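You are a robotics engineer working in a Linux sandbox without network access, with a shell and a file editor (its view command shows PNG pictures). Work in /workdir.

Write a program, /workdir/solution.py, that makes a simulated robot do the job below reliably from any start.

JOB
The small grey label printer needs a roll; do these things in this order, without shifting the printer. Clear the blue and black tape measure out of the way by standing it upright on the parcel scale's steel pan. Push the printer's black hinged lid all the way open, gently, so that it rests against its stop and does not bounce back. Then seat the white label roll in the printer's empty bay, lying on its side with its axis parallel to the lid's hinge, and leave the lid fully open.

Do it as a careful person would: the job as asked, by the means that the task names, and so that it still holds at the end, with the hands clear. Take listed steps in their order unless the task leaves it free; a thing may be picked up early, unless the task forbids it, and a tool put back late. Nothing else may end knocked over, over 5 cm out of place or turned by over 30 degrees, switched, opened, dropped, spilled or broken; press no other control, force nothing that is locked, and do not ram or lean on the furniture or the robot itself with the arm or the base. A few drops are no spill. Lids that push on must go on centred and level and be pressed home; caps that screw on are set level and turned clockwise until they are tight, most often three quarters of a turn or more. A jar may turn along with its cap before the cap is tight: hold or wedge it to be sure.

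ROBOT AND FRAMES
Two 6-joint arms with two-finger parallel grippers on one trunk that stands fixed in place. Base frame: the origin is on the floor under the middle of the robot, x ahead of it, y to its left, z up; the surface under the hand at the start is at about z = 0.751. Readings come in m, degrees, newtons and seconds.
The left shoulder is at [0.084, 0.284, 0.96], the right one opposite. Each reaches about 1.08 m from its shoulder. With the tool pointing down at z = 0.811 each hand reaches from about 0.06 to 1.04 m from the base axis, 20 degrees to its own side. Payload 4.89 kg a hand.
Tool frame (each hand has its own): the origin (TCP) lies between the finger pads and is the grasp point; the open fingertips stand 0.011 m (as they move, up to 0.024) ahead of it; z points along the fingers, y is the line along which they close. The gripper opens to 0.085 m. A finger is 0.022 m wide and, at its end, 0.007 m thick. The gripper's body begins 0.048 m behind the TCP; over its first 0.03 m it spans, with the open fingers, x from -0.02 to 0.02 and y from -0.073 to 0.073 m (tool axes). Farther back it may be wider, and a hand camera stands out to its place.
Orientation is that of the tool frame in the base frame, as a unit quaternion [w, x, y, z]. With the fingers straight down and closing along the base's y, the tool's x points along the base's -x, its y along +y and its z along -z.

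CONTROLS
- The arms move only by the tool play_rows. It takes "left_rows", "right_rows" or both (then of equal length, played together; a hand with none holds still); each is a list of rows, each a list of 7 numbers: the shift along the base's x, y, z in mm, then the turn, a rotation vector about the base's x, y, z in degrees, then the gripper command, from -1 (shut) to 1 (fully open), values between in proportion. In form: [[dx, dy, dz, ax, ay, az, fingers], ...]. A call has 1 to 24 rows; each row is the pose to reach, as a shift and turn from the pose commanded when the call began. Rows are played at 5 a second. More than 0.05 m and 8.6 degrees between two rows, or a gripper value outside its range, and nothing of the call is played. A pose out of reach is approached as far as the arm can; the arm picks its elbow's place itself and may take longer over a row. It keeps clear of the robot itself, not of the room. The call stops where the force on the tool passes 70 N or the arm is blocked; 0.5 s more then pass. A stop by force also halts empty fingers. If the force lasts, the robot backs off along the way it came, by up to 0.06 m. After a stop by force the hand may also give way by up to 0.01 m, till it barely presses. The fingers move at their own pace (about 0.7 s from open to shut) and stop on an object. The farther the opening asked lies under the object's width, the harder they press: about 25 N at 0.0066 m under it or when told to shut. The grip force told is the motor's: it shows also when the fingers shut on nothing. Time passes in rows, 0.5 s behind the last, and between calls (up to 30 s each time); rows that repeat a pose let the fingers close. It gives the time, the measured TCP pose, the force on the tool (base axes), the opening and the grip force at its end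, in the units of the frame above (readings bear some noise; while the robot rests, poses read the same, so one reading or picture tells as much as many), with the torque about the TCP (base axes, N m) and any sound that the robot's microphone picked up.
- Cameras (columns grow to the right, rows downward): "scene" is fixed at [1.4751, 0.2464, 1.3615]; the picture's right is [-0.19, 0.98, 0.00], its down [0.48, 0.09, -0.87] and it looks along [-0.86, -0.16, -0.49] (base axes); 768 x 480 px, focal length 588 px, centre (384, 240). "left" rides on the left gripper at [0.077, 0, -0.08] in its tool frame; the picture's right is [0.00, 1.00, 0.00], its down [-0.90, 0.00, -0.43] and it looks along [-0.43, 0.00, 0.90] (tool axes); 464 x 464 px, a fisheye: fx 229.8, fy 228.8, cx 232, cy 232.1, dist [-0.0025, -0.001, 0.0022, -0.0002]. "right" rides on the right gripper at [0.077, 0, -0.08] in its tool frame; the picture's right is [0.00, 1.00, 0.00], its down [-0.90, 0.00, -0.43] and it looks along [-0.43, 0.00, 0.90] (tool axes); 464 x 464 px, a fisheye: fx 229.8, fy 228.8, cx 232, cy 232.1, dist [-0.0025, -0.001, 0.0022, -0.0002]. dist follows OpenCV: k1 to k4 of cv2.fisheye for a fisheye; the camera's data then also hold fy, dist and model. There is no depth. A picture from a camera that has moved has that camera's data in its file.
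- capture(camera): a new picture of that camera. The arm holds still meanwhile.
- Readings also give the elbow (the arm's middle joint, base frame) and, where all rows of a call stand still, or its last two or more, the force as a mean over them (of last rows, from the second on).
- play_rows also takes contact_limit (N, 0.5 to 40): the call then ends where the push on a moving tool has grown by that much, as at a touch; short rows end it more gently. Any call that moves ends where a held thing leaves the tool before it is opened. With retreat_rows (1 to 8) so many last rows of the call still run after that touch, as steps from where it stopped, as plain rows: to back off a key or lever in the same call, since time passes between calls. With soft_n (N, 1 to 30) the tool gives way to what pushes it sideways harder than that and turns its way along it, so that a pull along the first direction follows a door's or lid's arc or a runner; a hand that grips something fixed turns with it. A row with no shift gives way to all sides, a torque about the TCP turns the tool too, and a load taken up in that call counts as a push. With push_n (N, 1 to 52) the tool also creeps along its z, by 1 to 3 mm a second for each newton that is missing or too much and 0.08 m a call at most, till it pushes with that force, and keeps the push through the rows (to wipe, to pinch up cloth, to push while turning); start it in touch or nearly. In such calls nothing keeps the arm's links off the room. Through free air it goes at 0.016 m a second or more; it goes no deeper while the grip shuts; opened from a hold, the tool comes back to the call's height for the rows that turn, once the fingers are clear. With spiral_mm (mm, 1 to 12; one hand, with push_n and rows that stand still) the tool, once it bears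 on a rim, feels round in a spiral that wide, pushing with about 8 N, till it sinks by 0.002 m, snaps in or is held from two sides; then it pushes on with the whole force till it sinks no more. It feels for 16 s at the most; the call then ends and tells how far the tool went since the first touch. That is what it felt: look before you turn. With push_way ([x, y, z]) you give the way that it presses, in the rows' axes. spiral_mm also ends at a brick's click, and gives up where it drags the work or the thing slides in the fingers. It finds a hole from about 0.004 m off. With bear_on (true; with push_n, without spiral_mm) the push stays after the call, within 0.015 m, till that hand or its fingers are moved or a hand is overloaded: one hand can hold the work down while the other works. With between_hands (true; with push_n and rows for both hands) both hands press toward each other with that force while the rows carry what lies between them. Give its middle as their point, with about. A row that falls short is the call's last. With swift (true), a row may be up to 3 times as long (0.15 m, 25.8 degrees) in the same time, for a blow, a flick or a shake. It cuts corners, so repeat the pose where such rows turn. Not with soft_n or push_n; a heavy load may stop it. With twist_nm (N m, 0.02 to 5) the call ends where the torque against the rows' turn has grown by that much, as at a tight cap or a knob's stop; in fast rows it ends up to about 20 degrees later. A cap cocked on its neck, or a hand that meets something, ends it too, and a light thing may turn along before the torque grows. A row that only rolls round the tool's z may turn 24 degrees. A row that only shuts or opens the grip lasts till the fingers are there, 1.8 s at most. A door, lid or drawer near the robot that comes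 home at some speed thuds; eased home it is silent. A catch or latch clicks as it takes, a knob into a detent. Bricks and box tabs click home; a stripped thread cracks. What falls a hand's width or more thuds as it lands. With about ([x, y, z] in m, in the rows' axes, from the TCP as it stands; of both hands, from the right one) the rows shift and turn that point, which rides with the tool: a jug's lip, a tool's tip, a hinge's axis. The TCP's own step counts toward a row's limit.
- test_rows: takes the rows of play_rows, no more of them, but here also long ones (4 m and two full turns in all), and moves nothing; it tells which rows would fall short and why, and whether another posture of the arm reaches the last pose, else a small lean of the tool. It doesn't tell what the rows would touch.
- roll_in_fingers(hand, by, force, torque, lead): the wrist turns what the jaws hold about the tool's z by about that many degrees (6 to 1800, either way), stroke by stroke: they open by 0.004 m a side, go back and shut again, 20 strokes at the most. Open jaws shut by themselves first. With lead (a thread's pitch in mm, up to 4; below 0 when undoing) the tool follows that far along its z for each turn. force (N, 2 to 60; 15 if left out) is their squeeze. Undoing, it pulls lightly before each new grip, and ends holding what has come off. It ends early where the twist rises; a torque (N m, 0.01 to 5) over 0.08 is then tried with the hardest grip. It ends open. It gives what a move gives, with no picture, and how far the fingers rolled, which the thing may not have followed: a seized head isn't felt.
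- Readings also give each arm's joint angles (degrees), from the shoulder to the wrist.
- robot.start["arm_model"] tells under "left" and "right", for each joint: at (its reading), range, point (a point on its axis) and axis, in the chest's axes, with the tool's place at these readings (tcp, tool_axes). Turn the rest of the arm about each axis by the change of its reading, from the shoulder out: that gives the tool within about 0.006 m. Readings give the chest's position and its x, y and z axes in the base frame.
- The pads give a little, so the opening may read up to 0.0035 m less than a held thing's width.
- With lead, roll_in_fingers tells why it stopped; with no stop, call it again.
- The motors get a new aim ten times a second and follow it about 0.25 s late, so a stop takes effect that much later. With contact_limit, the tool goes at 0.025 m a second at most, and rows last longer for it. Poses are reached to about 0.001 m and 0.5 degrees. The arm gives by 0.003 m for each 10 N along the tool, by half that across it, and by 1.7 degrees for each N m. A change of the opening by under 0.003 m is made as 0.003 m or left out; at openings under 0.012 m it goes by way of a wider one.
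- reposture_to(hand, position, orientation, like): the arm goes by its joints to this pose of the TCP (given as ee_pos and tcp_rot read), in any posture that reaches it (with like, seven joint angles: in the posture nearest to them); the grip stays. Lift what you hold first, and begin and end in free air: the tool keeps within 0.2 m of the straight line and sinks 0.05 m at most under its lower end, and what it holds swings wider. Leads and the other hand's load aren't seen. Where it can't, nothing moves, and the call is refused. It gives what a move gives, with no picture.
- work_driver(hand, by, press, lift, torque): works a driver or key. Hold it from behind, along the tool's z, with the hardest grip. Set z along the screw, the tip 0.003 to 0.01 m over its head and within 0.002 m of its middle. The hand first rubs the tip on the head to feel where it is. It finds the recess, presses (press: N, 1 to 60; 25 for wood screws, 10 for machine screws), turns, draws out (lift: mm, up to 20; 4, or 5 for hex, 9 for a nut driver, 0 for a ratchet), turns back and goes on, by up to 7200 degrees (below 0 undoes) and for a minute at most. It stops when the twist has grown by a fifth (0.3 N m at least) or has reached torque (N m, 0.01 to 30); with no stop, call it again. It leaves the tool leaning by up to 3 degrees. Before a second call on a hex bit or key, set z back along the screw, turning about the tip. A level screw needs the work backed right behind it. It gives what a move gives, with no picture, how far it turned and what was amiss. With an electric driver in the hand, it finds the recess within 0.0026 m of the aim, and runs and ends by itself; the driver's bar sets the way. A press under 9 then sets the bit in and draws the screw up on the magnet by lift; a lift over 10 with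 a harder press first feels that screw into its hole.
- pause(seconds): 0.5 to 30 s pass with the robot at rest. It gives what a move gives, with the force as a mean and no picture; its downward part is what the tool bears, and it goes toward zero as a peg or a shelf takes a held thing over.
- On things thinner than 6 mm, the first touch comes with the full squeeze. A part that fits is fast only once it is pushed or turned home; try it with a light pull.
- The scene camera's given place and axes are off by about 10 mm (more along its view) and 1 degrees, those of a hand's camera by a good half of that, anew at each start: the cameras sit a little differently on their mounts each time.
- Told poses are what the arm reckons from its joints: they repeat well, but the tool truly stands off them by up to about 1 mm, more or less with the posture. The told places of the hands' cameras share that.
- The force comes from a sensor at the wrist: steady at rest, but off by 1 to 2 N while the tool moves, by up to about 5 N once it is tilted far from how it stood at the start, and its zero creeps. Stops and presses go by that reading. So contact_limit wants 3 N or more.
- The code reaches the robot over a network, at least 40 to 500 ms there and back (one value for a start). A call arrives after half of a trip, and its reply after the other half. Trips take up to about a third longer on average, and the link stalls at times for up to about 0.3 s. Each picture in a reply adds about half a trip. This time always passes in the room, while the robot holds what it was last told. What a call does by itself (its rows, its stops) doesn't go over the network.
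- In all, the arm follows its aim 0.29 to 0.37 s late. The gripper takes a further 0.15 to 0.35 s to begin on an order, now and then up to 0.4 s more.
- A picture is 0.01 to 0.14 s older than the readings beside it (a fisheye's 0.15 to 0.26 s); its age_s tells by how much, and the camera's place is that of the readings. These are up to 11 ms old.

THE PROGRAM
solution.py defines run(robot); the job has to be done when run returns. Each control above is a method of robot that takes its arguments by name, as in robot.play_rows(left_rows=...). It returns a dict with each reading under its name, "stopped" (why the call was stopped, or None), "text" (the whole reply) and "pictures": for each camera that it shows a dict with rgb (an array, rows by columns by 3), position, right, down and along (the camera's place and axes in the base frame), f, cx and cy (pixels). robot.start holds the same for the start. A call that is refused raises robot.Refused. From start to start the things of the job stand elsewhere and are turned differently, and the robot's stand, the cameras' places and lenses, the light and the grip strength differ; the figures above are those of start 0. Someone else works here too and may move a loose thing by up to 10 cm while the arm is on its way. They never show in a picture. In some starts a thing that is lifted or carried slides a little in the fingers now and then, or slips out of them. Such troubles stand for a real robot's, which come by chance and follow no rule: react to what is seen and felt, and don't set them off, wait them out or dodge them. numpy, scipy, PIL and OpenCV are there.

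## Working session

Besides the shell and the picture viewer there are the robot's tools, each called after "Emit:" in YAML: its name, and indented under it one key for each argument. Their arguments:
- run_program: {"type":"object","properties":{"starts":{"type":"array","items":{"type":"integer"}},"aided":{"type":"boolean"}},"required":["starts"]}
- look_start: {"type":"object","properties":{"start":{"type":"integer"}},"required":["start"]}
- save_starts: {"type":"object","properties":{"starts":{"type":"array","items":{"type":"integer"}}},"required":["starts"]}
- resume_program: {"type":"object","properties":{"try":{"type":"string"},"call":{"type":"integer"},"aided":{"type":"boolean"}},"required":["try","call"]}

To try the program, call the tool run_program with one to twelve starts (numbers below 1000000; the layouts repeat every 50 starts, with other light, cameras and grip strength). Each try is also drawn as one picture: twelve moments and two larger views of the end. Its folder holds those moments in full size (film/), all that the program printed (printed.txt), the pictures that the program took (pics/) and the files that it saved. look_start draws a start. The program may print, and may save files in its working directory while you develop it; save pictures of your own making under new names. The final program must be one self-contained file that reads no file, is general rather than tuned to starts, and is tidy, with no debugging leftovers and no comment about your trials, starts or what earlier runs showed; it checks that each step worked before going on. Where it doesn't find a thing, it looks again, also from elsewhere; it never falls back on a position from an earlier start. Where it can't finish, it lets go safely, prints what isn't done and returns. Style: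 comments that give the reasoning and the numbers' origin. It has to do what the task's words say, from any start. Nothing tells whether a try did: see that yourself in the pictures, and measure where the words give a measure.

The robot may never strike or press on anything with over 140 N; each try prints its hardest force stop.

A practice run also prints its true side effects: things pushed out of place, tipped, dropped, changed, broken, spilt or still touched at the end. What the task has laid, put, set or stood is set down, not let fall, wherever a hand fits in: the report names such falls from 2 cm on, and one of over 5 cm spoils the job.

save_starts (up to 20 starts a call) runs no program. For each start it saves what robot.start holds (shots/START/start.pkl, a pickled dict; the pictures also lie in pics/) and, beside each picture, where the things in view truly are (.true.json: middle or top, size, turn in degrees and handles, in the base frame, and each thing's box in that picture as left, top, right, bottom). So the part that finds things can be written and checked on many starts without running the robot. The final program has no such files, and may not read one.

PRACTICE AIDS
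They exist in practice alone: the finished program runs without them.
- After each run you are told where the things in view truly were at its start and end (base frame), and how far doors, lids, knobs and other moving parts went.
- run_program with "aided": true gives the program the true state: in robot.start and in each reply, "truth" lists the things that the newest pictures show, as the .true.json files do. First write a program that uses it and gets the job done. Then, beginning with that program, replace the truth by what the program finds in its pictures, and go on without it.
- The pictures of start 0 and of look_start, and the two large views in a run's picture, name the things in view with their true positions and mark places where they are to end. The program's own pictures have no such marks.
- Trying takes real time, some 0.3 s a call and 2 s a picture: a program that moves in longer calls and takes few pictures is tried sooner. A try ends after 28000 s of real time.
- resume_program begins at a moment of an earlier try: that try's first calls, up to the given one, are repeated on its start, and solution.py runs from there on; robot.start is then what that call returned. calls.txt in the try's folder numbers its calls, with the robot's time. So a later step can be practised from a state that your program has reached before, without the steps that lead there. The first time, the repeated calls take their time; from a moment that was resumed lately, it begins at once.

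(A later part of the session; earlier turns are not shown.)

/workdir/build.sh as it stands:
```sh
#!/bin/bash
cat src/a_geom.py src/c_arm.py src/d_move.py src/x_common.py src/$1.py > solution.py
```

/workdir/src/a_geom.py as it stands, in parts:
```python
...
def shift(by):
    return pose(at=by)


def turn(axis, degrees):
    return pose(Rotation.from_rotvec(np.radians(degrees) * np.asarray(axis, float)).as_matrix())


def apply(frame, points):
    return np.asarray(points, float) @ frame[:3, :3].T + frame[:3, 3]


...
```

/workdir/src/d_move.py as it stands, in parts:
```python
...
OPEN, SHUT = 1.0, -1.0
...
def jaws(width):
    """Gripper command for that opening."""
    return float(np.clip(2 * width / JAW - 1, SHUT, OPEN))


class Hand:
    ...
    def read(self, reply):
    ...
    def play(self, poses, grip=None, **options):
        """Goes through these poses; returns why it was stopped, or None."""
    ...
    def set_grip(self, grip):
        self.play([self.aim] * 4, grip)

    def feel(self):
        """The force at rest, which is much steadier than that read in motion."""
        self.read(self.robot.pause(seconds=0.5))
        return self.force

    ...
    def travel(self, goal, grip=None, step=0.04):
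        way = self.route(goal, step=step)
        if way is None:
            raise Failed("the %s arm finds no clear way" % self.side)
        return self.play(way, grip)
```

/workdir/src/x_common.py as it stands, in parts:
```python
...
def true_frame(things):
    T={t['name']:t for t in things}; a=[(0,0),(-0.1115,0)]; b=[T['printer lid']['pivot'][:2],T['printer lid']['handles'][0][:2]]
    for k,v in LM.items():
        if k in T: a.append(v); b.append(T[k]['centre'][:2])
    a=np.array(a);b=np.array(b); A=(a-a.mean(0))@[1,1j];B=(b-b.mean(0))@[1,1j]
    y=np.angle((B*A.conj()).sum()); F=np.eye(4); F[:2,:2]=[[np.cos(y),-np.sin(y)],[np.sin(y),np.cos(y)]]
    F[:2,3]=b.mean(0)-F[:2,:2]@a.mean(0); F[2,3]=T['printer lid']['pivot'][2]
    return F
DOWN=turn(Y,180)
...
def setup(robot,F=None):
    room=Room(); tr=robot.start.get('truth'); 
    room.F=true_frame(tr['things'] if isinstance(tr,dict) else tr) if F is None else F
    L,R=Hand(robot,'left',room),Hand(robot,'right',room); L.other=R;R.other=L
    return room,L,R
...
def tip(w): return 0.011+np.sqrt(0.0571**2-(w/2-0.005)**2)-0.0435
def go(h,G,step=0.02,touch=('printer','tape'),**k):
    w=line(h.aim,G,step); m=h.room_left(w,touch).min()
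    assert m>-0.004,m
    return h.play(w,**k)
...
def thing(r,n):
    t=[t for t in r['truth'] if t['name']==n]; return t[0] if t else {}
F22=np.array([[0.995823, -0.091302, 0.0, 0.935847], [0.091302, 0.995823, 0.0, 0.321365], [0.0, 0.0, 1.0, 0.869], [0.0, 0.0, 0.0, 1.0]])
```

Emit:
run_program:
  starts: [72,122,51,9,59,71,6,26,36,12]
  aided: true

```text
start 72: the program ran to its end; ended at 77 s after 36 calls; force stops 0; side effects: printer lid was not taken as far as it goes; picture: runs/014_start72/film.png
truly, at the start (base frame, m): tape measure middle [0.876, 0.316, 0.917], turned -85.0 degrees; scale platter top [0.851, -0.018, 0.821], turned -85.0 degrees; printer lid middle [0.874, 0.316, 0.878], turned to -0.0 degrees (shut 0.0, open 100.0); label roll middle [0.516, 0.035, 0.8], turned -142.0 degrees; bench lamp switch middle [0.481, 0.518, 1.153], turned to 8.0 degrees (shut -8.0, open 8.0); cleaning rag middle [0.367, 0.391, 0.761], its own corners [[0.224, 0.425, 0.761], [0.226, 0.422, 0.762], [0.479, 0.48, 0.762], [0.479, 0.482, 0.761]], 52% lying open; print button middle [0.758, 0.35, 0.887], slid to -0.0 (shut 0.0, open 0.003); daylight lamp box middle [0.581, -0.253, 0.873], turned -85.0 degrees; printer switch middle [0.766, 0.261, 0.887], turned to -8.0 degrees (shut -8.0, open 8.0)
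truly, at the end (base frame, m): tape measure middle [0.821, 0.022, 0.854], turned 160.0 degrees; scale platter top [0.851, -0.018, 0.821], turned -85.0 degrees; printer lid middle [0.928, 0.321, 0.939], turned to 82.4 degrees (shut 0.0, open 100.0); label roll middle [0.516, 0.035, 0.8], turned -142.0 degrees; printer switch middle [0.766, 0.261, 0.887], turned to -8.0 degrees (shut -8.0, open 8.0); label printer middle [0.793, 0.308, 0.823], turned -85.0 degrees; print button middle [0.758, 0.35, 0.887], slid to -0.0 (shut 0.0, open 0.003); parcel scale middle [0.821, -0.02, 0.792], turned -85.0 degrees; label printer cord middle [0.82, 0.46, 0.771]; long carton flap middle [1.092, -0.066, 1.008], turned to -0.2 degrees (shut 0.0, open 120.0); long carton flap middle [0.712, -0.563, 1.062], turned to 120.0 degrees (shut 0.0, open 120.0); label printer plug middle [0.795, 0.547, 0.833], turned 5.0 degrees; daylight lamp box middle [0.591, -0.388, 0.873], turned -80.0 degrees; daylight lamp box middle [0.606, -0.522, 0.873], turned -89.0 degrees; packed carton middle [1.151, -0.061, 0.884], turned -85.0 degrees; long carton flap middle [1.211, -0.055, 1.008], turned to -0.2 degrees (shut 0.0, open 120.0)
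truly, parts that move: printer lid turns from 0 (shut) to 100 (open) degrees: -0 at the start, -0 to 82.4 on the way, 82.4 at the end; bench lamp switch turns from -8 (shut) to 8 (open) degrees: 8 at the start, 8 to 8 on the way, 8 at the end; print button slides from 0 (shut) to 3 (open) mm: -0 at the start, -0 to -0 on the way, -0 at the end; printer switch turns from -8 (shut) to 8 (open) degrees: -8 at the start, -8 to -8 on the way, -8 at the end; long carton flap turns from 0 (shut) to 120 (open) degrees: 120 at the start, 120 to 120 on the way, 120 at the end; long carton flap turns from 0 (shut) to 120 (open) degrees: 120 at the start, 120 to 120 on the way, 120 at the end; long carton flap turns from 0 (shut) to 120 (open) degrees: -0.2 at the start, -0.2 to -0.2 on the way, -0.2 at the end; tare button slides from 0 (shut) to 3 (open) mm: -0 at the start, -0 to -0 on the way, -0 at the end
29.8 0.1(-4.3|0) 0.1(-6.8|0) 0.1(-5.5|0) 2.5(-1.9|0) 2.6(-2.6|0)
away 2.5 [ 0.3  0.3 -0.6] [ 0. -0.  0.] 0.0216 
[-0.108  -0.0867 -0.0027]
in 3.1 [-0.1 -0.7 -0.5] [ 0. -0.  0.] 0.0 
arc 4 6.3 [ 0.1 -0.5 -1.4] [ 0. -0.  0.] 0.0 
arc 10 13.2 [-0.3 -0.1 -1.1] [ 0. -0.  0.] 0.0 
arc 40 43.0 [-0.7 -1.  -1.6] [ 0. -0.  0.] 0.0 
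arc 80 82.4 [-0.4 -0.2 -0.6] [ 0. -0.  0.] 0.0

start 122: the program ran to its end; ended at 72 s after 35 calls; force stops 0; side effects: printer lid is still touched; printer lid was not taken as far as it goes; picture: runs/014_start122/film.png
truly, at the start (base frame, m): tape measure middle [0.876, 0.316, 0.911], turned -85.0 degrees; scale platter top [0.851, -0.018, 0.814], turned -85.0 degrees; printer lid middle [0.874, 0.316, 0.872], turned to -0.0 degrees (shut 0.0, open 100.0); label roll middle [0.516, 0.035, 0.793], turned -142.0 degrees; bench lamp switch middle [0.481, 0.518, 1.147], turned to 8.0 degrees (shut -8.0, open 8.0); daylight lamp box middle [0.581, -0.253, 0.866], turned -85.0 degrees; print button middle [0.758, 0.35, 0.881], slid to -0.0 (shut 0.0, open 0.003); tare button middle [0.694, -0.094, 0.802], slid to -0.0 (shut 0.0, open 0.003); printer switch middle [0.766, 0.261, 0.881], turned to -8.0 degrees (shut -8.0, open 8.0); scale switch middle [0.7, -0.159, 0.802], turned to 8.0 degrees (shut -8.0, open 8.0); short carton flap middle [0.836, -0.286, 1.051], turned to 120.0 degrees (shut 0.0, open 120.0); daylight lamp box middle [0.591, -0.388, 0.866], turned -80.0 degrees; cleaning rag middle [0.367, 0.391, 0.755], its own corners [[0.224, 0.425, 0.754], [0.226, 0.422, 0.756], [0.479, 0.48, 0.756], [0.479, 0.482, 0.754]], 52% lying open
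truly, at the end (base frame, m): tape measure middle [0.821, 0.022, 0.848], turned 160.0 degrees; scale platter top [0.851, -0.018, 0.814], turned -85.0 degrees; printer lid middle [0.928, 0.321, 0.933], turned to 82.5 degrees (shut 0.0, open 100.0); label roll middle [0.516, 0.035, 0.793], turned -142.0 degrees; printer switch middle [0.766, 0.261, 0.881], turned to -8.0 degrees (shut -8.0, open 8.0); label printer middle [0.793, 0.308, 0.817], turned -85.0 degrees; print button middle [0.758, 0.35, 0.881], slid to -0.0 (shut 0.0, open 0.003); parcel scale middle [0.821, -0.02, 0.785], turned -85.0 degrees; label printer cord middle [0.82, 0.46, 0.764]; long carton flap middle [1.092, -0.066, 1.001], turned to -0.2 degrees (shut 0.0, open 120.0); long carton flap middle [0.712, -0.563, 1.056], turned to 120.0 degrees (shut 0.0, open 120.0); label printer plug middle [0.795, 0.547, 0.826], turned 5.0 degrees; daylight lamp box middle [0.591, -0.388, 0.866], turned -80.0 degrees; daylight lamp box middle [0.606, -0.522, 0.866], turned -89.0 degrees; packed carton middle [1.151, -0.061, 0.877], turned -85.0 degrees; long carton flap middle [1.211, -0.055, 1.001], turned to -0.2 degrees (shut 0.0, open 120.0)
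truly, parts that move: printer lid turns from 0 (shut) to 100 (open) degrees: -0 at the start, -0 to 82.5 on the way, 82.5 at the end; bench lamp switch turns from -8 (shut) to 8 (open) degrees: 8 at the start, 8 to 8 on the way, 8 at the end; print button slides from 0 (shut) to 3 (open) mm: -0 at the start, -0 to -0 on the way, -0 at the end; tare button slides from 0 (shut) to 3 (open) mm: -0 at the start, -0 to -0 on the way, -0 at the end; printer switch turns from -8 (shut) to 8 (open) degrees: -8 at the start, -8 to -8 on the way, -8 at the end; scale switch turns from -8 (shut) to 8 (open) degrees: 8 at the start, 8 to 8 on the way, 8 at the end; short carton flap turns from 0 (shut) to 120 (open) degrees: 120 at the start, 120 to 120 on the way, 120 at the end; long carton flap turns from 0 (shut) to 120 (open) degrees: 120 at the start, 120 to 120 on the way, 120 at the end
23.1 0.1(-4.2|0) 0.2(-8.0|0) 0.2(-8.8|1) 2.6(-1.0|0)
away 2.6 [ 0.6 -0.4 -1. ] [ 0. -0.  0.] 0.0216 
[-0.1078 -0.086  -0.0034]
in 2.9 [-0.3 -0.6 -0.1] [ 0. -0.  0.] 0.0 
arc 4 6.8 [-0.2 -0.2 -1.1] [ 0. -0.  0.] 0.0 
arc 10 13.2 [-0.6 -1.8 -1.1] [ 0. -0.  0.] 0.0 
arc 40 43.3 [-0.4 -0.3 -0.5] [ 0. -0.  0.] 0.0 
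arc 80 82.5 [-0.4  0.2  0. ] [ 0. -0.  0.] 0.0

start 51: the program ran to its end; ended at 61 s after 30 calls; force stops 0; side effects: printer lid was not taken as far as it goes; picture: runs/014_start51/film.png
truly, at the start (base frame, m): tape measure middle [0.872, 0.262, 0.905], turned -88.0 degrees; scale platter top [0.83, -0.07, 0.808], turned -88.0 degrees; printer lid middle [0.871, 0.262, 0.866], turned to -0.0 degrees (shut 0.0, open 100.0); label roll middle [0.457, -0.162, 0.787], turned 20.0 degrees; bench lamp switch middle [0.489, 0.485, 1.141], turned to 8.0 degrees (shut -8.0, open 8.0); cleaning rag middle [0.369, 0.364, 0.749], its own corners [[0.227, 0.406, 0.748], [0.229, 0.402, 0.75], [0.485, 0.447, 0.75], [0.485, 0.449, 0.748]], 52% lying open; print button middle [0.756, 0.303, 0.875], slid to -0.0 (shut 0.0, open 0.003); daylight lamp box middle [0.547, -0.291, 0.86], turned -88.0 degrees; printer switch middle [0.759, 0.213, 0.875], turned to -8.0 degrees (shut -8.0, open 8.0); short carton flap middle [0.8, -0.337, 1.045], turned to 120.0 degrees (shut 0.0, open 120.0)
truly, at the end (base frame, m): tape measure middle [0.8, -0.03, 0.842], turned 160.0 degrees; printer lid middle [0.878, 0.263, 0.866], turned to -0.0 degrees (shut 0.0, open 100.0); label roll middle [0.457, -0.162, 0.787], turned 20.0 degrees; print button middle [0.763, 0.304, 0.875], slid to -0.0 (shut 0.0, open 0.003); printer switch middle [0.767, 0.214, 0.875], turned to -8.0 degrees (shut -8.0, open 8.0); label printer middle [0.796, 0.26, 0.811], turned -88.0 degrees; label printer cord middle [0.829, 0.409, 0.758]; label printer plug middle [0.804, 0.497, 0.82], turned 2.0 degrees; long carton flap middle [0.662, -0.607, 1.05], turned to 120.0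 degrees (shut 0.0, open 120.0); parcel scale middle [0.8, -0.071, 0.779], turned -88.0 degrees; daylight lamp box middle [0.55, -0.426, 0.86], turned -83.0 degrees; daylight lamp box middle [0.558, -0.56, 0.86], turned -92.0 degrees; daylight lamp box middle [0.547, -0.291, 0.86], turned -88.0 degrees; short carton flap middle [0.8, -0.337, 1.045], turned to 120.0 degrees (shut 0.0, open 120.0)
truly, parts that move: printer lid turns from 0 (shut) to 100 (open) degrees: -0 at the start, -0 to 0.2 on the way, -0 at the end; bench lamp switch turns from -8 (shut) to 8 (open) degrees: 8 at the start, 8 to 8 on the way, 8 at the end; print button slides from 0 (shut) to 3 (open) mm: -0 at the start, -0 to -0 on the way, -0 at the end; printer switch turns from -8 (shut) to 8 (open) degrees: -8 at the start, -8 to -8 on the way, -8 at the end; short carton flap turns from 0 (shut) to 120 (open) degrees: 120 at the start, 120 to 120 on the way, 120 at the end; long carton flap turns from 0 (shut) to 120 (open) degrees: 120 at the start, 120 to 120 on the way, 120 at the end; long carton flap turns from 0 (shut) to 120 (open) degrees: 120 at the start, 120 to 120 on the way, 120 at the end; long carton flap turns from 0 (shut) to 120 (open) degrees: -0.2 at the start, -0.2 to -0.2 on the way, -0.2 at the end
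28.1 0.0(-0.1|0) 0.0(-2.4|0) 0.1(-5.4|0) 0.1(-7.8|0) 0.1(-12.2|2) 0.1(-12.7|4) 0.2(-14.2|7) 0.1(-14.2|8) 0.2(-14.4|11) 0.2(-13.9|11) 0.2(-14.0|13) 0.2(-14.3|14)
away -0.0 [-0.5  0.6 -1. ] [7. 1. 0.] 0.0216

start 9: the program ran to its end; ended at 75 s after 37 calls; force stops 0; side effects: printer lid was not taken as far as it goes; picture: runs/014_start9/film.png
truly, at the start (base frame, m): tape measure middle [0.87, 0.222, 0.902], turned -91.0 degrees; scale platter top [0.751, -0.081, 0.805], turned -177.0 degrees; printer lid middle [0.869, 0.222, 0.863], turned to -0.0 degrees (shut 0.0, open 100.0); label roll middle [0.424, -0.176, 0.784], turned -163.0 degrees; bench lamp switch middle [0.5, 0.466, 1.138], turned to 8.0 degrees (shut -8.0, open 8.0); daylight lamp box middle [0.516, -0.312, 0.857], turned -91.0 degrees; short carton flap middle [0.766, -0.372, 1.042], turned to 120.0 degrees (shut 0.0, open 120.0); scale switch middle [0.617, 0.077, 0.793], turned to 8.0 degrees (shut -8.0, open 8.0); print button middle [0.757, 0.269, 0.872], slid to -0.0 (shut 0.0, open 0.003); parcel scale middle [0.75, -0.051, 0.776], turned -177.0 degrees; tare button middle [0.682, 0.08, 0.793], slid to -0.0 (shut 0.0, open 0.003); printer switch middle [0.755, 0.179, 0.872], turned to -8.0 degrees (shut -8.0, open 8.0); cleaning rag middle [0.373, 0.352, 0.746], its own corners [[0.234, 0.401, 0.745], [0.236, 0.397, 0.747], [0.493, 0.428, 0.747], [0.494, 0.43, 0.745]], 52% lying open; daylight lamp box middle [0.511, -0.447, 0.857], turned -86.0 degrees; daylight lamp box middle [0.707, -0.444, 0.868], turned -1.0 degrees
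truly, at the end (base frame, m): tape measure middle [0.722, -0.042, 0.839], turned 160.0 degrees; scale platter top [0.751, -0.081, 0.805], turned -177.0 degrees; printer lid middle [0.925, 0.221, 0.924], turned to 81.9 degrees (shut 0.0, open 100.0); label roll middle [0.424, -0.176, 0.784], turned -163.0 degrees; printer switch middle [0.757, 0.18, 0.872], turned to -8.0 degrees (shut -8.0, open 8.0); label printer middle [0.789, 0.224, 0.808], turned -91.0 degrees; print button middle [0.759, 0.27, 0.872], slid to -0.0 (shut 0.0, open 0.003); tare button middle [0.682, 0.08, 0.793], slid to -0.0 (shut 0.0, open 0.003); parcel scale middle [0.75, -0.051, 0.776], turned -177.0 degrees; long carton flap middle [0.613, -0.634, 1.047], turned to 120.0 degrees (shut 0.0, open 120.0); label printer cord middle [0.832, 0.371, 0.755]; scale switch middle [0.617, 0.077, 0.793], turned to 8.0 degrees (shut -8.0, open 8.0); long carton flap middle [1.044, -0.181, 0.992], turned to -0.2 degrees (shut 0.0, open 120.0); label printer plug middle [0.815, 0.461, 0.817], turned -1.0 degrees; daylight lamp box middle [0.511, -0.447, 0.857], turned -86.0 degrees; short carton flap middle [0.766, -0.372, 1.042], turned to 120.0 degrees (shut 0.0, open 120.0)
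truly, parts that move: printer lid turns from 0 (shut) to 100 (open) degrees: -0 at the start, -0 to 81.9 on the way, 81.9 at the end; bench lamp switch turns from -8 (shut) to 8 (open) degrees: 8 at the start, 8 to 8 on the way, 8 at the end; short carton flap turns from 0 (shut) to 120 (open) degrees: 120 at the start, 120 to 120 on the way, 120 at the end; scale switch turns from -8 (shut) to 8 (open) degrees: 8 at the start, 8 to 8 on the way, 8 at the end; print button slides from 0 (shut) to 3 (open) mm: -0 at the start, -0 to -0 on the way, -0 at the end; tare button slides from 0 (shut) to 3 (open) mm: -0 at the start, -0 to -0 on the way, -0 at the end; printer switch turns from -8 (shut) to 8 (open) degrees: -8 at the start, -8 to -8 on the way, -8 at the end; long carton flap turns from 0 (shut) to 120 (open) degrees: 120 at the start, 120 to 120 on the way, 120 at the end
38.8 0.1(-4.1|0) 0.1(-6.5|1) 0.1(-9.7|1) 0.1(-11.2|2) 0.2(-13.8|3) 3.0(-4.3|3)
away 2.6 [ 0.  -0.8 -0.2] [ 2. -0.  0.] 0.0216 
[-0.1081 -0.0854 -0.0031]
in 2.7 [ 0.8 -0.3  0.6] [ 2. -0.  0.] 0.0 
arc 4 6.2 [ 0.1 -0.8 -0.9] [ 2. -0.  0.] 0.0 
arc 10 12.8 [ 0.7 -2.3 -1.4] [ 2. -0.  0.] 0.0 
arc 40 42.3 [ 0.4 -1.6 -0.8] [ 2. -0.  0.] 0.0 
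arc 80 81.9 [ 0.4 -0.4 -0.1] [ 2. -0.  0.] 0.0

start 59: the program ran to its end; ended at 82 s after 37 calls; force stops 0; side effects: printer lid was not taken as far as it goes; picture: runs/014_start59/film.png
truly, at the start (base frame, m): tape measure middle [0.871, 0.222, 0.905], turned -91.0 degrees; scale platter top [0.751, -0.081, 0.809], turned -177.0 degrees; printer lid middle [0.869, 0.222, 0.866], turned to -0.0 degrees (shut 0.0, open 100.0); label roll middle [0.424, -0.177, 0.788], turned -163.0 degrees; bench lamp switch middle [0.5, 0.466, 1.141], turned to 8.0 degrees (shut -8.0, open 8.0); print button middle [0.757, 0.269, 0.875], slid to -0.0 (shut 0.0, open 0.003); printer switch middle [0.755, 0.179, 0.875], turned to -8.0 degrees (shut -8.0, open 8.0); scale switch middle [0.617, 0.077, 0.796], turned to 8.0 degrees (shut -8.0, open 8.0); label printer middle [0.787, 0.223, 0.811], turned -91.0 degrees; daylight lamp box middle [0.515, -0.312, 0.861], turned -91.0 degrees; tare button middle [0.682, 0.08, 0.796], slid to -0.0 (shut 0.0, open 0.003); cleaning rag middle [0.373, 0.352, 0.749], its own corners [[0.234, 0.4, 0.749], [0.236, 0.397, 0.75], [0.493, 0.428, 0.75], [0.494, 0.43, 0.749]], 52% lying open; label printer plug middle [0.815, 0.46, 0.821], turned -1.0 degrees; short carton flap middle [0.765, -0.372, 1.045], turned to 120.0 degrees (shut 0.0, open 120.0)
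truly, at the end (base frame, m): tape measure middle [0.721, -0.041, 0.842], turned 160.0 degrees; scale platter top [0.751, -0.081, 0.809], turned -177.0 degrees; printer lid middle [0.923, 0.221, 0.927], turned to 82.6 degrees (shut 0.0, open 100.0); label roll middle [0.424, -0.177, 0.788], turned -163.0 degrees; printer switch middle [0.755, 0.179, 0.875], turned to -8.0 degrees (shut -8.0, open 8.0); label printer middle [0.787, 0.223, 0.811], turned -91.0 degrees; print button middle [0.757, 0.269, 0.875], slid to -0.0 (shut 0.0, open 0.003); tare button middle [0.682, 0.08, 0.796], slid to -0.0 (shut 0.0, open 0.003); parcel scale middle [0.75, -0.051, 0.78], turned -177.0 degrees; long carton flap middle [0.613, -0.634, 1.05], turned to 120.0 degrees (shut 0.0, open 120.0); label printer cord middle [0.83, 0.371, 0.759]; scale switch middle [0.617, 0.077, 0.796], turned to 8.0 degrees (shut -8.0, open 8.0); long carton flap middle [1.044, -0.181, 0.996], turned to -0.2 degrees (shut 0.0, open 120.0); label printer plug middle [0.815, 0.46, 0.821], turned -1.0 degrees; daylight lamp box middle [0.511, -0.447, 0.861], turned -86.0 degrees; daylight lamp box middle [0.512, -0.582, 0.861], turned -95.0 degrees
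truly, parts that move: printer lid turns from 0 (shut) to 100 (open) degrees: -0 at the start, -0 to 82.6 on the way, 82.6 at the end; bench lamp switch turns from -8 (shut) to 8 (open) degrees: 8 at the start, 8 to 8 on the way, 8 at the end; print button slides from 0 (shut) to 3 (open) mm: -0 at the start, -0 to -0 on the way, -0 at the end; printer switch turns from -8 (shut) to 8 (open) degrees: -8 at the start, -8 to -8 on the way, -8 at the end; scale switch turns from -8 (shut) to 8 (open) degrees: 8 at the start, 8 to 8 on the way, 8 at the end; tare button slides from 0 (shut) to 3 (open) mm: -0 at the start, -0 to -0 on the way, -0 at the end; short carton flap turns from 0 (shut) to 120 (open) degrees: 120 at the start, 120 to 120 on the way, 120 at the end; long carton flap turns from 0 (shut) to 120 (open) degrees: 120 at the start, 120 to 120 on the way, 120 at the end
33.9 0.1(-4.6|0) 0.1(-4.5|0) 0.2(-8.5|0) 2.4(-1.7|0) 2.5(-2.4|0) 2.7(-4.2|0)
away 2.6 [ 0.2  0.4 -1.1] [0. 0. 0.] 0.0216 
[-0.1082 -0.086  -0.0031]
in 3.3 [ 0.5 -0.5 -0.1] [0. 0. 0.] 0.0 
arc 4 7.0 [-0.1 -0.8 -0.6] [0. 0. 0.] 0.0 
arc 10 13.8 [-0.5 -1.4  0.3] [0. 0. 0.] 0.0 
arc 40 43.5 [-0.4 -0.6  0.2] [0. 0. 0.] 0.0 
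arc 80 82.6 [-0.1  0.1  0.2] [0. 0. 0.] 0.0

start 71: the program ran to its end; ended at 81 s after 36 calls; force stops 0; side effects: printer lid is still touched; printer lid was not taken as far as it goes; picture: runs/014_start71/film.png
truly, at the start (base frame, m): tape measure middle [0.854, 0.277, 0.9], turned -88.0 degrees; scale platter top [0.654, -0.045, 0.802], turned -180.0 degrees; printer lid middle [0.852, 0.277, 0.861], turned to -0.0 degrees (shut 0.0, open 100.0); label roll middle [0.268, 0.107, 0.782], turned 174.0 degrees; bench lamp switch middle [0.471, 0.501, 1.136], turned to 8.0 degrees (shut -8.0, open 8.0); daylight lamp box middle [0.528, -0.275, 0.855], turned -88.0 degrees; scale switch middle [0.527, 0.119, 0.788], turned to 8.0 degrees (shut -8.0, open 8.0); tare button middle [0.592, 0.119, 0.789], slid to -0.0 (shut 0.0, open 0.003); parcel scale middle [0.654, -0.015, 0.773], turned -180.0 degrees; short carton flap middle [0.781, -0.321, 1.04], turned to 120.0 degrees (shut 0.0, open 120.0); print button middle [0.738, 0.318, 0.87], slid to -0.0 (shut 0.0, open 0.003)
truly, at the end (base frame, m): tape measure middle [0.625, -0.005, 0.835], turned 160.0 degrees; scale platter top [0.654, -0.045, 0.802], turned -180.0 degrees; printer lid middle [0.908, 0.279, 0.922], turned to 82.4 degrees (shut 0.0, open 100.0); label roll middle [0.268, 0.107, 0.782], turned 174.0 degrees; printer switch middle [0.742, 0.229, 0.87], turned to -8.0 degrees (shut -8.0, open 8.0); label printer middle [0.771, 0.274, 0.806], turned -88.0 degrees; print button middle [0.739, 0.318, 0.87], slid to -0.0 (shut 0.0, open 0.003); long carton flap middle [0.642, -0.591, 1.045], turned to 120.0 degrees (shut 0.0, open 120.0); label printer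 cord middle [0.807, 0.424, 0.753]; long carton flap middle [1.049, -0.116, 0.99], turned to -0.2 degrees (shut 0.0, open 120.0); tare button middle [0.592, 0.119, 0.789], slid to -0.0 (shut 0.0, open 0.003); label printer plug middle [0.786, 0.513, 0.815], turned 2.0 degrees; parcel scale middle [0.654, -0.015, 0.773], turned -180.0 degrees; daylight lamp box middle [0.531, -0.41, 0.855], turned -83.0 degrees; daylight lamp box middle [0.538, -0.545, 0.855], turned -92.0 degrees; scale switch middle [0.527, 0.119, 0.788], turned to 8.0 degrees (shut -8.0, open 8.0)
truly, parts that move: printer lid turns from 0 (shut) to 100 (open) degrees: -0 at the start, -0 to 82.4 on the way, 82.4 at the end; bench lamp switch turns from -8 (shut) to 8 (open) degrees: 8 at the start, 8 to 8 on the way, 8 at the end; scale switch turns from -8 (shut) to 8 (open) degrees: 8 at the start, 8 to 8 on the way, 8 at the end; tare button slides from 0 (shut) to 3 (open) mm: -0 at the start, -0 to -0 on the way, -0 at the end; short carton flap turns from 0 (shut) to 120 (open) degrees: 120 at the start, 120 to 120 on the way, 120 at the end; print button slides from 0 (shut) to 3 (open) mm: -0 at the start, -0 to -0 on the way, -0 at the end; long carton flap turns from 0 (shut) to 120 (open) degrees: 120 at the start, 120 to 120 on the way, 120 at the end; printer switch turns from -8 (shut) to 8 (open) degrees: -8 at the start, -8 to -8 on the way, -8 at the end
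43.6 0.0(-6.0|0) 0.1(-8.2|0) 0.1(-8.7|1) 0.2(-11.9|1) 2.7(-4.2|1)
away 2.6 [-0.1  0.1 -0.9] [1. 1. 0.] 0.0223 
[-0.1085 -0.0856 -0.0032]
in 3.1 [ 0.3  0.2 -1.1] [1. 1. 0.] 0.0 
arc 4 6.7 [ 0.6  0.2 -1.5] [1. 1. 0.] 0.0 
arc 10 13.3 [-0.6  0.1 -1.9] [1. 1. 0.] 0.0 
arc 40 43.2 [-0.2  0.  -1.4] [1. 1. 0.] 0.0 
arc 80 82.4 [ 0.4  0.4 -0.8] [1. 1. 0.] 0.0

start 6: the program ran to its end; ended at 73 s after 36 calls; force stops 0; side effects: printer lid is still touched; printer lid was not taken as far as it goes; picture: runs/014_start6/film.png
truly, at the start (base frame, m): tape measure middle [0.877, 0.199, 0.903], turned -91.0 degrees; scale platter top [0.816, -0.13, 0.807], turned -91.0 degrees; printer lid middle [0.875, 0.199, 0.865], turned to -0.0 degrees (shut 0.0, open 100.0); label roll middle [0.389, -0.14, 0.786], turned -45.0 degrees; bench lamp switch middle [0.508, 0.444, 1.139], turned to 8.0 degrees (shut -8.0, open 8.0); daylight lamp box middle [0.52, -0.334, 0.859], turned -91.0 degrees
truly, at the end (base frame, m): tape measure middle [0.786, -0.09, 0.84], turned 160.0 degrees; scale platter top [0.816, -0.13, 0.807], turned -91.0 degrees; printer lid middle [0.93, 0.199, 0.925], turned to 81.8 degrees (shut 0.0, open 100.0); label roll middle [0.389, -0.14, 0.786], turned -45.0 degrees; printer switch middle [0.763, 0.157, 0.873], turned to -8.0 degrees (shut -8.0, open 8.0); label printer middle [0.794, 0.201, 0.809], turned -91.0 degrees; print button middle [0.764, 0.247, 0.873], slid to -0.0 (shut 0.0, open 0.003); parcel scale middle [0.786, -0.129, 0.778], turned -91.0 degrees; long carton flap middle [0.617, -0.656, 1.048], turned to 120.0 degrees (shut 0.0, open 120.0); label printer cord middle [0.838, 0.349, 0.757]; long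 carton flap middle [1.05, -0.205, 0.994], turned to -0.2 degrees (shut 0.0, open 120.0); label printer plug middle [0.822, 0.438, 0.819], turned -1.0 degrees; daylight lamp box middle [0.516, -0.469, 0.859], turned -86.0 degrees; daylight lamp box middle [0.52, -0.334, 0.859], turned -91.0 degrees; short carton flap middle [0.77, -0.395, 1.043], turned to 120.0 degrees (shut 0.0, open 120.0); daylight lamp box middle [0.516, -0.604, 0.859], turned -95.0 degrees
truly, parts that move: printer lid turns from 0 (shut) to 100 (open) degrees: -0 at the start, -0 to 81.8 on the way, 81.8 at the end; bench lamp switch turns from -8 (shut) to 8 (open) degrees: 8 at the start, 8 to 8 on the way, 8 at the end; long carton flap turns from 0 (shut) to 120 (open) degrees: 120 at the start, 120 to 120 on the way, 120 at the end; short carton flap turns from 0 (shut) to 120 (open) degrees: 120 at the start, 120 to 120 on the way, 120 at the end; printer switch turns from -8 (shut) to 8 (open) degrees: -8 at the start, -8 to -8 on the way, -8 at the end; print button slides from 0 (shut) to 3 (open) mm: -0 at the start, -0 to -0 on the way, -0 at the end; long carton flap turns from 0 (shut) to 120 (open) degrees: 120 at the start, 120 to 120 on the way, 120 at the end; long carton flap turns from 0 (shut) to 120 (open) degrees: -0.2 at the start, -0.2 to -0.2 on the way, -0.2 at the end
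35.6 0.1(-3.2|0) 0.1(-9.4|0) 0.1(-9.9|0) 0.6(-9.8|1) 2.6(-3.9|1)
away 2.6 [-0.6 -0.5 -0.9] [1. 1. 0.] 0.0218 
[-0.1082 -0.0853 -0.003 ]
in 3.1 [ 0.7 -0.4 -0.6] [1. 1. 0.] 0.0 
arc 4 6.6 [ 0.4 -0.4 -1. ] [1. 1. 0.] 0.0 
arc 10 13.3 [-0.5 -1.2 -0.8] [1. 1. 0.] 0.0 
arc 40 42.6 [-0.1  0.3 -0.8] [1. 1. 0.] 0.0 
arc 80 81.8 [-0.3  0.3 -0.2] [1. 1. 0.] 0.0

start 26: the program ran to its end; ended at 83 s after 36 calls; force stops 0; side effects: printer lid was not taken as far as it goes; picture: runs/014_start26/film.png
truly, at the start (base frame, m): tape measure middle [0.88, 0.183, 0.903], turned -94.0 degrees; scale platter top [0.803, -0.142, 0.806], turned -94.0 degrees; printer lid middle [0.879, 0.183, 0.864], turned to -0.0 degrees (shut 0.0, open 100.0); label roll middle [0.422, -0.167, 0.785], turned 151.0 degrees; bench lamp switch middle [0.523, 0.446, 1.139], turned to 8.0 degrees (shut -8.0, open 8.0); short carton flap middle [0.744, -0.404, 1.043], turned to 120.0 degrees (shut 0.0, open 120.0); daylight lamp box middle [0.498, -0.331, 0.858], turned -94.0 degrees; tare button middle [0.635, -0.192, 0.794], slid to -0.0 (shut 0.0, open 0.003); scale switch middle [0.63, -0.257, 0.794], turned to 8.0 degrees (shut -8.0, open 8.0); parcel scale middle [0.773, -0.14, 0.777], turned -94.0 degrees; daylight lamp box middle [0.486, -0.466, 0.858], turned -89.0 degrees; daylight lamp box middle [0.682, -0.473, 0.869], turned -4.0 degrees; print button middle [0.769, 0.236, 0.873], slid to -0.0 (shut 0.0, open 0.003); printer switch middle [0.763, 0.147, 0.873], turned to -8.0 degrees (shut -8.0, open 8.0)
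truly, at the end (base frame, m): tape measure middle [0.773, -0.102, 0.84], turned 160.0 degrees; scale platter top [0.803, -0.142, 0.806], turned -94.0 degrees; printer lid middle [0.934, 0.179, 0.925], turned to 82.1 degrees (shut 0.0, open 100.0); label roll middle [0.422, -0.167, 0.785], turned 151.0 degrees; printer switch middle [0.764, 0.147, 0.873], turned to -8.0 degrees (shut -8.0, open 8.0); label printer middle [0.798, 0.189, 0.809], turned -94.0 degrees; print button middle [0.771, 0.237, 0.873], slid to -0.0 (shut 0.0, open 0.003); long carton flap middle [0.578, -0.658, 1.047], turned to 120.0 degrees (shut 0.0, open 120.0); parcel scale middle [0.773, -0.14, 0.777], turned -94.0 degrees; long carton flap middle [1.033, -0.228, 0.993], turned to -0.2 degrees (shut 0.0, open 120.0); label printer plug middle [0.837, 0.424, 0.818], turned -4.0 degrees; daylight lamp box middle [0.486, -0.466, 0.858], turned -89.0 degrees; short carton flap middle [0.744, -0.404, 1.043], turned to 120.0 degrees (shut 0.0, open 120.0); daylight lamp box middle [0.498, -0.331, 0.858], turned -94.0 degrees; daylight lamp box middle [0.48, -0.601, 0.858], turned -98.0 degrees; packed carton middle [1.092, -0.233, 0.869], turned -94.0 degrees
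truly, parts that move: printer lid turns from 0 (shut) to 100 (open) degrees: -0 at the start, -0 to 82.1 on the way, 82.1 at the end; bench lamp switch turns from -8 (shut) to 8 (open) degrees: 8 at the start, 8 to 8 on the way, 8 at the end; short carton flap turns from 0 (shut) to 120 (open) degrees: 120 at the start, 120 to 120 on the way, 120 at the end; tare button slides from 0 (shut) to 3 (open) mm: -0 at the start, -0 to -0 on the way, -0 at the end; scale switch turns from -8 (shut) to 8 (open) degrees: 8 at the start, 8 to 8 on the way, 8 at the end; print button slides from 0 (shut) to 3 (open) mm: -0 at the start, -0 to -0 on the way, -0 at the end; printer switch turns from -8 (shut) to 8 (open) degrees: -8 at the start, -8 to -8 on the way, -8 at the end; long carton flap turns from 0 (shut) to 120 (open) degrees: 120 at the start, 120 to 120 on the way, 120 at the end
41.6 0.0(-2.7|0) 0.1(-5.6|0) 0.1(-10.1|0) 0.2(-11.6|1) 2.7(-3.7|2)
away 2.6 [ 0.  -0.2 -0.7] [ 2. -1.  0.] 0.0224 
[-0.1079 -0.0857 -0.0025]
in 2.9 [-0.   0.2  0. ] [ 2. -1.  0.] 0.0 
arc 4 5.9 [ 0.5 -0.4 -1. ] [ 2. -1.  0.] 0.0 
arc 10 12.5 [-0.5 -1.6 -0.4] [ 2. -1.  0.] 0.0 
arc 40 42.6 [-0.4  0.2 -0.2] [ 2. -1.  0.] 0.0 
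arc 80 82.1 [ 0.3 -0.1 -0.2] [ 2. -1.  0.] 0.0

start 36: the program ran to its end; ended at 75 s after 38 calls; force stops 0; side effects: printer lid is still touched; printer lid was not taken as far as it goes; picture: runs/014_start36/film.png
truly, at the start (base frame, m): tape measure middle [0.881, 0.24, 0.909], turned -88.0 degrees; scale platter top [0.857, -0.166, 0.812], turned -88.0 degrees; printer lid middle [0.88, 0.24, 0.87], turned to -0.0 degrees (shut 0.0, open 100.0); label roll middle [0.315, 0.184, 0.791], turned 111.0 degrees; bench lamp switch middle [0.499, 0.465, 1.145], turned to 8.0 degrees (shut -8.0, open 8.0); print button middle [0.765, 0.281, 0.879], slid to -0.0 (shut 0.0, open 0.003)
truly, at the end (base frame, m): tape measure middle [0.827, -0.127, 0.846], turned 160.0 degrees; printer lid middle [0.936, 0.242, 0.931], turned to 81.0 degrees (shut 0.0, open 100.0); label roll middle [0.315, 0.184, 0.791], turned 111.0 degrees; printer switch middle [0.772, 0.192, 0.879], turned to -8.0 degrees (shut -8.0, open 8.0); print button middle [0.769, 0.282, 0.879], slid to -0.0 (shut 0.0, open 0.003); label printer middle [0.801, 0.238, 0.815], turned -88.0 degrees; label printer cord middle [0.836, 0.387, 0.762]; long carton flap middle [0.666, -0.628, 1.053], turned to 120.0 degrees (shut 0.0, open 120.0); long carton flap middle [1.075, -0.154, 0.999], turned to -0.2 degrees (shut 0.0, open 120.0); label printer plug middle [0.814, 0.475, 0.824], turned 2.0 degrees; daylight lamp box middle [0.556, -0.446, 0.864], turned -83.0 degrees; parcel scale middle [0.827, -0.167, 0.783], turned -88.0 degrees; daylight lamp box middle [0.553, -0.311, 0.864], turned -88.0 degrees; daylight lamp box middle [0.563, -0.581, 0.864], turned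 -92.0 degrees; packed carton middle [1.134, -0.152, 0.875], turned -88.0 degrees; long carton flap middle [1.194, -0.15, 0.999], turned to -0.2 degrees (shut 0.0, open 120.0)
truly, parts that move: printer lid turns from 0 (shut) to 100 (open) degrees: -0 at the start, -0 to 81 on the way, 81 at the end; bench lamp switch turns from -8 (shut) to 8 (open) degrees: 8 at the start, 8 to 8 on the way, 8 at the end; print button slides from 0 (shut) to 3 (open) mm: -0 at the start, -0 to -0 on the way, -0 at the end; long carton flap turns from 0 (shut) to 120 (open) degrees: 120 at the start, 120 to 120 on the way, 120 at the end; short carton flap turns from 0 (shut) to 120 (open) degrees: 120 at the start, 120 to 120 on the way, 120 at the end; printer switch turns from -8 (shut) to 8 (open) degrees: -8 at the start, -8 to -8 on the way, -8 at the end; long carton flap turns from 0 (shut) to 120 (open) degrees: 120 at the start, 120 to 120 on the way, 120 at the end; long carton flap turns from 0 (shut) to 120 (open) degrees: -0.2 at the start, -0.2 to -0.2 on the way, -0.2 at the end
29.4 0.0(-4.2|0) 0.1(-9.0|0) 0.1(-10.0|1) 0.1(-11.6|2) 0.2(-13.0|3) 0.9(-8.1|5) 3.4(-3.9|5)
away 2.6 [-0.  -0.2 -0.8] [3. 1. 0.] 0.0215 
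[-0.1084 -0.0864 -0.0032]
in 2.6 [ 0.5 -0.3 -0.2] [3. 1. 0.] 0.0 
arc 4 6.2 [ 0.1 -0.3 -0.7] [3. 1. 0.] 0.0 
arc 10 12.7 [ 0.2 -0.8 -0.7] [3. 1. 0.] 0.0 
arc 40 41.8 [-0.2 -0.3 -0.9] [3. 1. 0.] 0.0 
arc 80 81.0 [-0.  -0.1 -0.8] [3. 1. 0.] 0.0

start 12: the program crashed; ended at 14 s after 4 calls; force stops 0; side effects: tape measure is still touched; printer lid was not taken as far as it goes; picture: runs/014_start12/film.png
truly, at the start (base frame, m): tape measure middle [0.897, 0.16, 0.909], turned -95.0 degrees; scale platter top [0.815, -0.224, 0.812], turned -96.0 degrees; printer lid middle [0.896, 0.16, 0.87], turned to -0.0 degrees (shut 0.0, open 100.0); label roll middle [0.369, 0.109, 0.791], turned 88.0 degrees; bench lamp switch middle [0.546, 0.43, 1.145], turned to 8.0 degrees (shut -8.0, open 8.0); cleaning rag middle [0.411, 0.326, 0.753], its own corners [[0.276, 0.385, 0.752], [0.277, 0.381, 0.754], [0.536, 0.393, 0.754], [0.537, 0.395, 0.752]], 52% lying open; print button middle [0.787, 0.215, 0.879], slid to -0.0 (shut 0.0, open 0.003); daylight lamp box middle [0.504, -0.347, 0.864], turned -95.0 degrees; printer switch middle [0.779, 0.125, 0.879], turned to -8.0 degrees (shut -8.0, open 8.0)
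truly, at the end (base frame, m): tape measure middle [0.897, 0.16, 0.909], turned -95.0 degrees; scale platter top [0.815, -0.224, 0.812], turned -96.0 degrees; printer lid middle [0.896, 0.16, 0.87], turned to -0.0 degrees (shut 0.0, open 100.0); label roll middle [0.369, 0.109, 0.791], turned 88.0 degrees; printer switch middle [0.779, 0.125, 0.879], turned to -8.0 degrees (shut -8.0, open 8.0); print button middle [0.787, 0.215, 0.879], slid to -0.0 (shut 0.0, open 0.003); label printer middle [0.814, 0.167, 0.815], turned -95.0 degrees; label printer cord middle [0.868, 0.312, 0.762]; label printer plug middle [0.86, 0.402, 0.824], turned -5.0 degrees; long carton flap middle [0.577, -0.675, 1.054], turned to 120.0 degrees (shut 0.0, open 120.0); daylight lamp box middle [0.49, -0.481, 0.864], turned -90.0 degrees; short carton flap middle [0.749, -0.425, 1.049], turned to 120.0 degrees (shut 0.0, open 120.0); daylight lamp box middle [0.504, -0.347, 0.864], turned -95.0 degrees; daylight lamp box middle [0.48, -0.616, 0.864], turned -99.0 degrees; parcel scale middle [0.786, -0.221, 0.783], turned -96.0 degrees; daylight lamp box middle [0.685, -0.493, 0.875], turned -5.0 degrees
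truly, parts that move: printer lid turns from 0 (shut) to 100 (open) degrees: -0 at the start, -0 to -0 on the way, -0 at the end; bench lamp switch turns from -8 (shut) to 8 (open) degrees: 8 at the start, 8 to 8 on the way, 8 at the end; print button slides from 0 (shut) to 3 (open) mm: -0 at the start, -0 to -0 on the way, -0 at the end; printer switch turns from -8 (shut) to 8 (open) degrees: -8 at the start, -8 to -8 on the way, -8 at the end; long carton flap turns from 0 (shut) to 120 (open) degrees: 120 at the start, 120 to 120 on the way, 120 at the end; short carton flap turns from 0 (shut) to 120 (open) degrees: 120 at the start, 120 to 120 on the way, 120 at the end; long carton flap turns from 0 (shut) to 120 (open) degrees: 120 at the start, 120 to 120 on the way, 120 at the end; long carton flap turns from 0 (shut) to 120 (open) degrees: -0.2 at the start, -0.2 to -0.2 on the way, -0.2 at the end
Traceback (most recent call last):
  File "solution.py", line 313, in run
    h.travel(G@shift((0,0,-0.06))); go(h,G,0.01); h.set_grip(SHUT); go(h,shift((0,0,0.04))@G); room.extra=[]
                                                                    ~~^^^^^^^^^^^^^^^^^^^^^^^
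  File "solution.py", line 298, in go
    assert m>-0.004,m
           ^^^^^^^^
AssertionError: -0.012
```

```bash
cd /workdir && cat > src/x10.py <<'EOF'
def run(robot):
    room,L,R=setup(robot,F22); F0=F=room.F; h=L
    def endp(psi,b,ku,v=0.0):
        T=tip(0.06)+0.001; K=np.array([0.011,0.032,T])
        Rr=turn(Z,psi)@turn(Y,-b)@DOWN; k=apply(Rr,K); c=apply(Rr,(0,1,0))
        at=np.array([ku-k[0],0,0.0058-k[2]]); at[1]=-(at[0]+0.1115)*c[0]/c[1]
        return shift(at)@Rr,K,-Y,0.076
    def skew(phi,sw,sc,d):
        Rr=turn(Z,-phi)@turn(X,sw)@turn(Y,-sc)@turn(Z,90)@DOWN
        T=tip(0.01); w=0.008*np.cos(np.radians(phi))+d*np.sin(np.radians(phi))
        K=np.array([0.011,w/2+0.004,T]); E=np.array([-0.011,w/2,T-0.005])
        G=shift((-0.1155,-0.030+d,0))@Rr@shift(-E); G=shift((0,0,0.0058-apply(G,K)[2]))@G
        return G,K,apply(turn(Z,-phi),X),0.024
    for name,(G,K,axis,op),pull,rock,n in [('end0',endp(0,8,-0.130),4,10,4),('endyaw',endp(16,24,-0.129),4,12,4),('skew',skew(24,10,3,0.007),4,12,4),('end0slow',endp(0,8,-0.130),4,10,20),('end0nopull',endp(0,8,-0.130),0,10,4)]:
        G=F@G
        h.travel(shift((0,0,0.04))@G,grip=jaws(op)); go(h,G,0.01); f0=h.feel(); h.set_grip(SHUT); out=[]
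        def st():
            t=thing(robot.capture(camera='left'),'printer lid'); d=(np.array(t['pivot'])-F0[:3,3])*1000
            out.append('%.1f %s %s'%(t['now'],((h.force-f0)@F[:3,:3]).round(0),d.round(0))); return t
        st(); k=apply(G,K); up=shift((0,0,pull/1000)); h.play([up@G]*3); st()
        w=[up@shift(k)@turn(F[:3,:3]@axis,a)@shift(-k)@G for a in np.linspace(0,rock,n+1)[1:]]
        h.play(w+w[-1:]*2); t=st(); print(name,h.gap,*out,sep=' | ')
        if t['now']<1: h.play([h.pose]*2)
        h.set_grip(jaws(op)); go(h,shift((0,0,0.04))@h.aim); t=st(); print('   after',out[-1])
        if t['now']>0.5:
            P=F@shift((-0.095,-0.02,0.0055))@DOWN@shift((0,0,-tip(0)))
            h.travel(shift((0,0,0.04))@P,grip=SHUT); go(h,shift((0,0,-0.012))@P,0.004); go(h,shift((0,0,0.04))@P); t=st(); print('   relatch',out[-1])
        F=F0.copy(); d=np.array(t['pivot'])-F0[:3,3]; F[:2,3]+=np.where(abs(d[:2])>0.0008,d[:2],0)
EOF
./build.sh x10
```

```text
(no output)
```

Emit:
resume_program:
  try: "011_start22"
  call: 10
  aided: true

```text
start 22: the program ran to its end; ended at 136 s after 71 calls; force stops 0; side effects: printer lid was not taken as far as it goes; picture: runs/015_start22/film.png
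truly, at the start (base frame, m): tape measure middle [0.876, 0.316, 0.909], turned -85.0 degrees; scale platter top [0.851, -0.018, 0.812], turned -85.0 degrees; printer lid middle [0.874, 0.316, 0.87], turned to -0.0 degrees (shut 0.0, open 100.0); label roll middle [0.516, 0.035, 0.791], turned -142.0 degrees; bench lamp switch middle [0.481, 0.518, 1.145], turned to 8.0 degrees (shut -8.0, open 8.0); daylight lamp box middle [0.581, -0.253, 0.864], turned -85.0 degrees; print button middle [0.758, 0.35, 0.879], slid to -0.0 (shut 0.0, open 0.003); printer switch middle [0.766, 0.261, 0.879], turned to -8.0 degrees (shut -8.0, open 8.0); short carton flap middle [0.836, -0.286, 1.049], turned to 120.0 degrees (shut 0.0, open 120.0); cleaning rag middle [0.367, 0.391, 0.753], its own corners [[0.224, 0.425, 0.752], [0.226, 0.422, 0.754], [0.479, 0.48, 0.754], [0.479, 0.482, 0.752]], 52% lying open; tare button middle [0.694, -0.094, 0.8], slid to -0.0 (shut 0.0, open 0.003); daylight lamp box middle [0.591, -0.388, 0.864], turned -80.0 degrees
truly, at the end (base frame, m): tape measure middle [0.823, 0.022, 0.846], turned 161.0 degrees; scale platter top [0.851, -0.018, 0.812], turned -85.0 degrees; printer lid middle [0.88, 0.316, 0.87], turned to -0.0 degrees (shut 0.0, open 100.0); label roll middle [0.516, 0.035, 0.791], turned -142.0 degrees; printer switch middle [0.772, 0.26, 0.879], turned to -8.0 degrees (shut -8.0, open 8.0); print button middle [0.763, 0.35, 0.879], slid to -0.0 (shut 0.0, open 0.003); label printer middle [0.798, 0.308, 0.815], turned -84.0 degrees; label printer cord middle [0.823, 0.46, 0.762]; label printer plug middle [0.795, 0.547, 0.824], turned 5.0 degrees; long carton flap middle [0.712, -0.563, 1.054], turned to 120.0 degrees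 (shut 0.0, open 120.0); parcel scale middle [0.821, -0.02, 0.783], turned -85.0 degrees; daylight lamp box middle [0.591, -0.388, 0.864], turned -80.0 degrees; daylight lamp box middle [0.606, -0.522, 0.864], turned -89.0 degrees; daylight lamp box middle [0.581, -0.253, 0.864], turned -85.0 degrees
truly, parts that move: printer lid turns from 0 (shut) to 100 (open) degrees: -0 at the start, -0 to 4 on the way, -0 at the end; bench lamp switch turns from -8 (shut) to 8 (open) degrees: 8 at the start, 8 to 8 on the way, 8 at the end; print button slides from 0 (shut) to 3 (open) mm: -0 at the start, -0 to -0 on the way, -0 at the end; printer switch turns from -8 (shut) to 8 (open) degrees: -8 at the start, -8 to -8 on the way, -8 at the end; short carton flap turns from 0 (shut) to 120 (open) degrees: 120 at the start, 120 to 120 on the way, 120 at the end; tare button slides from 0 (shut) to 3 (open) mm: -0 at the start, -0 to -0 on the way, -0 at the end; scale switch turns from -8 (shut) to 8 (open) degrees: 8 at the start, 8 to 8 on the way, 8 at the end; long carton flap turns from 0 (shut) to 120 (open) degrees: -0.2 at the start, -0.2 to -0.2 on the way, -0.2 at the end
end0 | 0.06 | 0.0 [0. 3. 0.] [ 0. -0.  0.] | 0.1 [  1.  -2. -11.] [ 0. -0.  0.] | 0.7 [  0.   0. -11.] [-1.  1.  7.]
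   after -0.0 [ 0.  0. -1.] [2. 1. 0.]
endyaw | 0.0595 | -0.0 [-1.  6.  1.] [2. 1. 0.] | 0.1 [ 1.  3. -7.] [2. 1. 1.] | 4.0 [ 4. -2. -2.] [ 1. -5.  1.]
   after 2.6 [-0.  1.  0.] [ 1. -5.  0.]
   relatch -0.0 [-1. -0.  0.] [ 1. -5.  0.]
skew | 0.0 | -0.0 [-6.  2. -1.] [ 1. -5.  0.] | 0.0 [-4.  2. -7.] [ 1. -5.  0.] | -0.0 [ 2.  1. -3.] [ 6. -0.  0.]
   after -0.0 [ 1. -0. -4.] [ 6. -0.  0.]
end0slow | 0.06 | 0.0 [ 1. -5.  0.] [ 6. -0.  0.] | 0.0 [ 2. -2. -7.] [ 6. -0.  0.] | 3.5 [ 4. -2. -4.] [6. 1. 0.]
   after 2.6 [ 1.  0. -1.] [5. 2. 0.]
   relatch -0.0 [-0. -1. -0.] [5. 2. 0.]
end0nopull | 0.06 | -0.0 [ 1. -4.  0.] [5. 2. 0.] | -0.0 [-0. -2.  0.] [5. 2. 0.] | 0.7 [ 4. -3. -2.] [5. 1. 1.]
   after -0.0 [-0.  0.  0.] [5. 1. 0.]
```

```bash
cd /workdir && python3 - <<'EOF'
s=open('src/x10.py').read()
a=s.index("    for name,"); b=s.index("        G=F@G")
s=s[:a]+'''    for name,(G,K,axis,op),pull,rock,n in [('skew',skew(24,10,3,0.007),2,16,5),('skew4',skew(24,10,3,0.004),0,16,5),('skew30',skew(30,12,2,0.005),1,16,3),('end8',endp(8,15,-0.129),0,18,5),('end12',endp(12,22,-0.129),0,16,5),('end12p',endp(12,22,-0.129),2,16,5),('end20',endp(20,24,-0.129),0,16,5)]:
'''+s[b:]
s=s.replace("t=thing(robot.capture(camera='left'),'printer lid'); d=(np.array(t['pivot'])-F0[:3,3])*1000","r=robot.capture(camera='left'); t=thing(r,'printer lid'); d=(np.array(t['pivot'])-F[:3,3])*1000; t['all']=r['truth']")
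s=s[:s.index("        F=F0.copy()")]+'''        go(h,F@shift((-0.1,0,0.1))@turn(Y,-15)@DOWN); t=st(); F=true_frame([x for x in t['all'] if x['name'] in('printer lid','print button','printer switch')])
'''
s=s.replace("; print('   relatch',out[-1])","")
open('src/x10.py','w').write(s)
EOF
./build.sh x10
```

```text
(no output)
```

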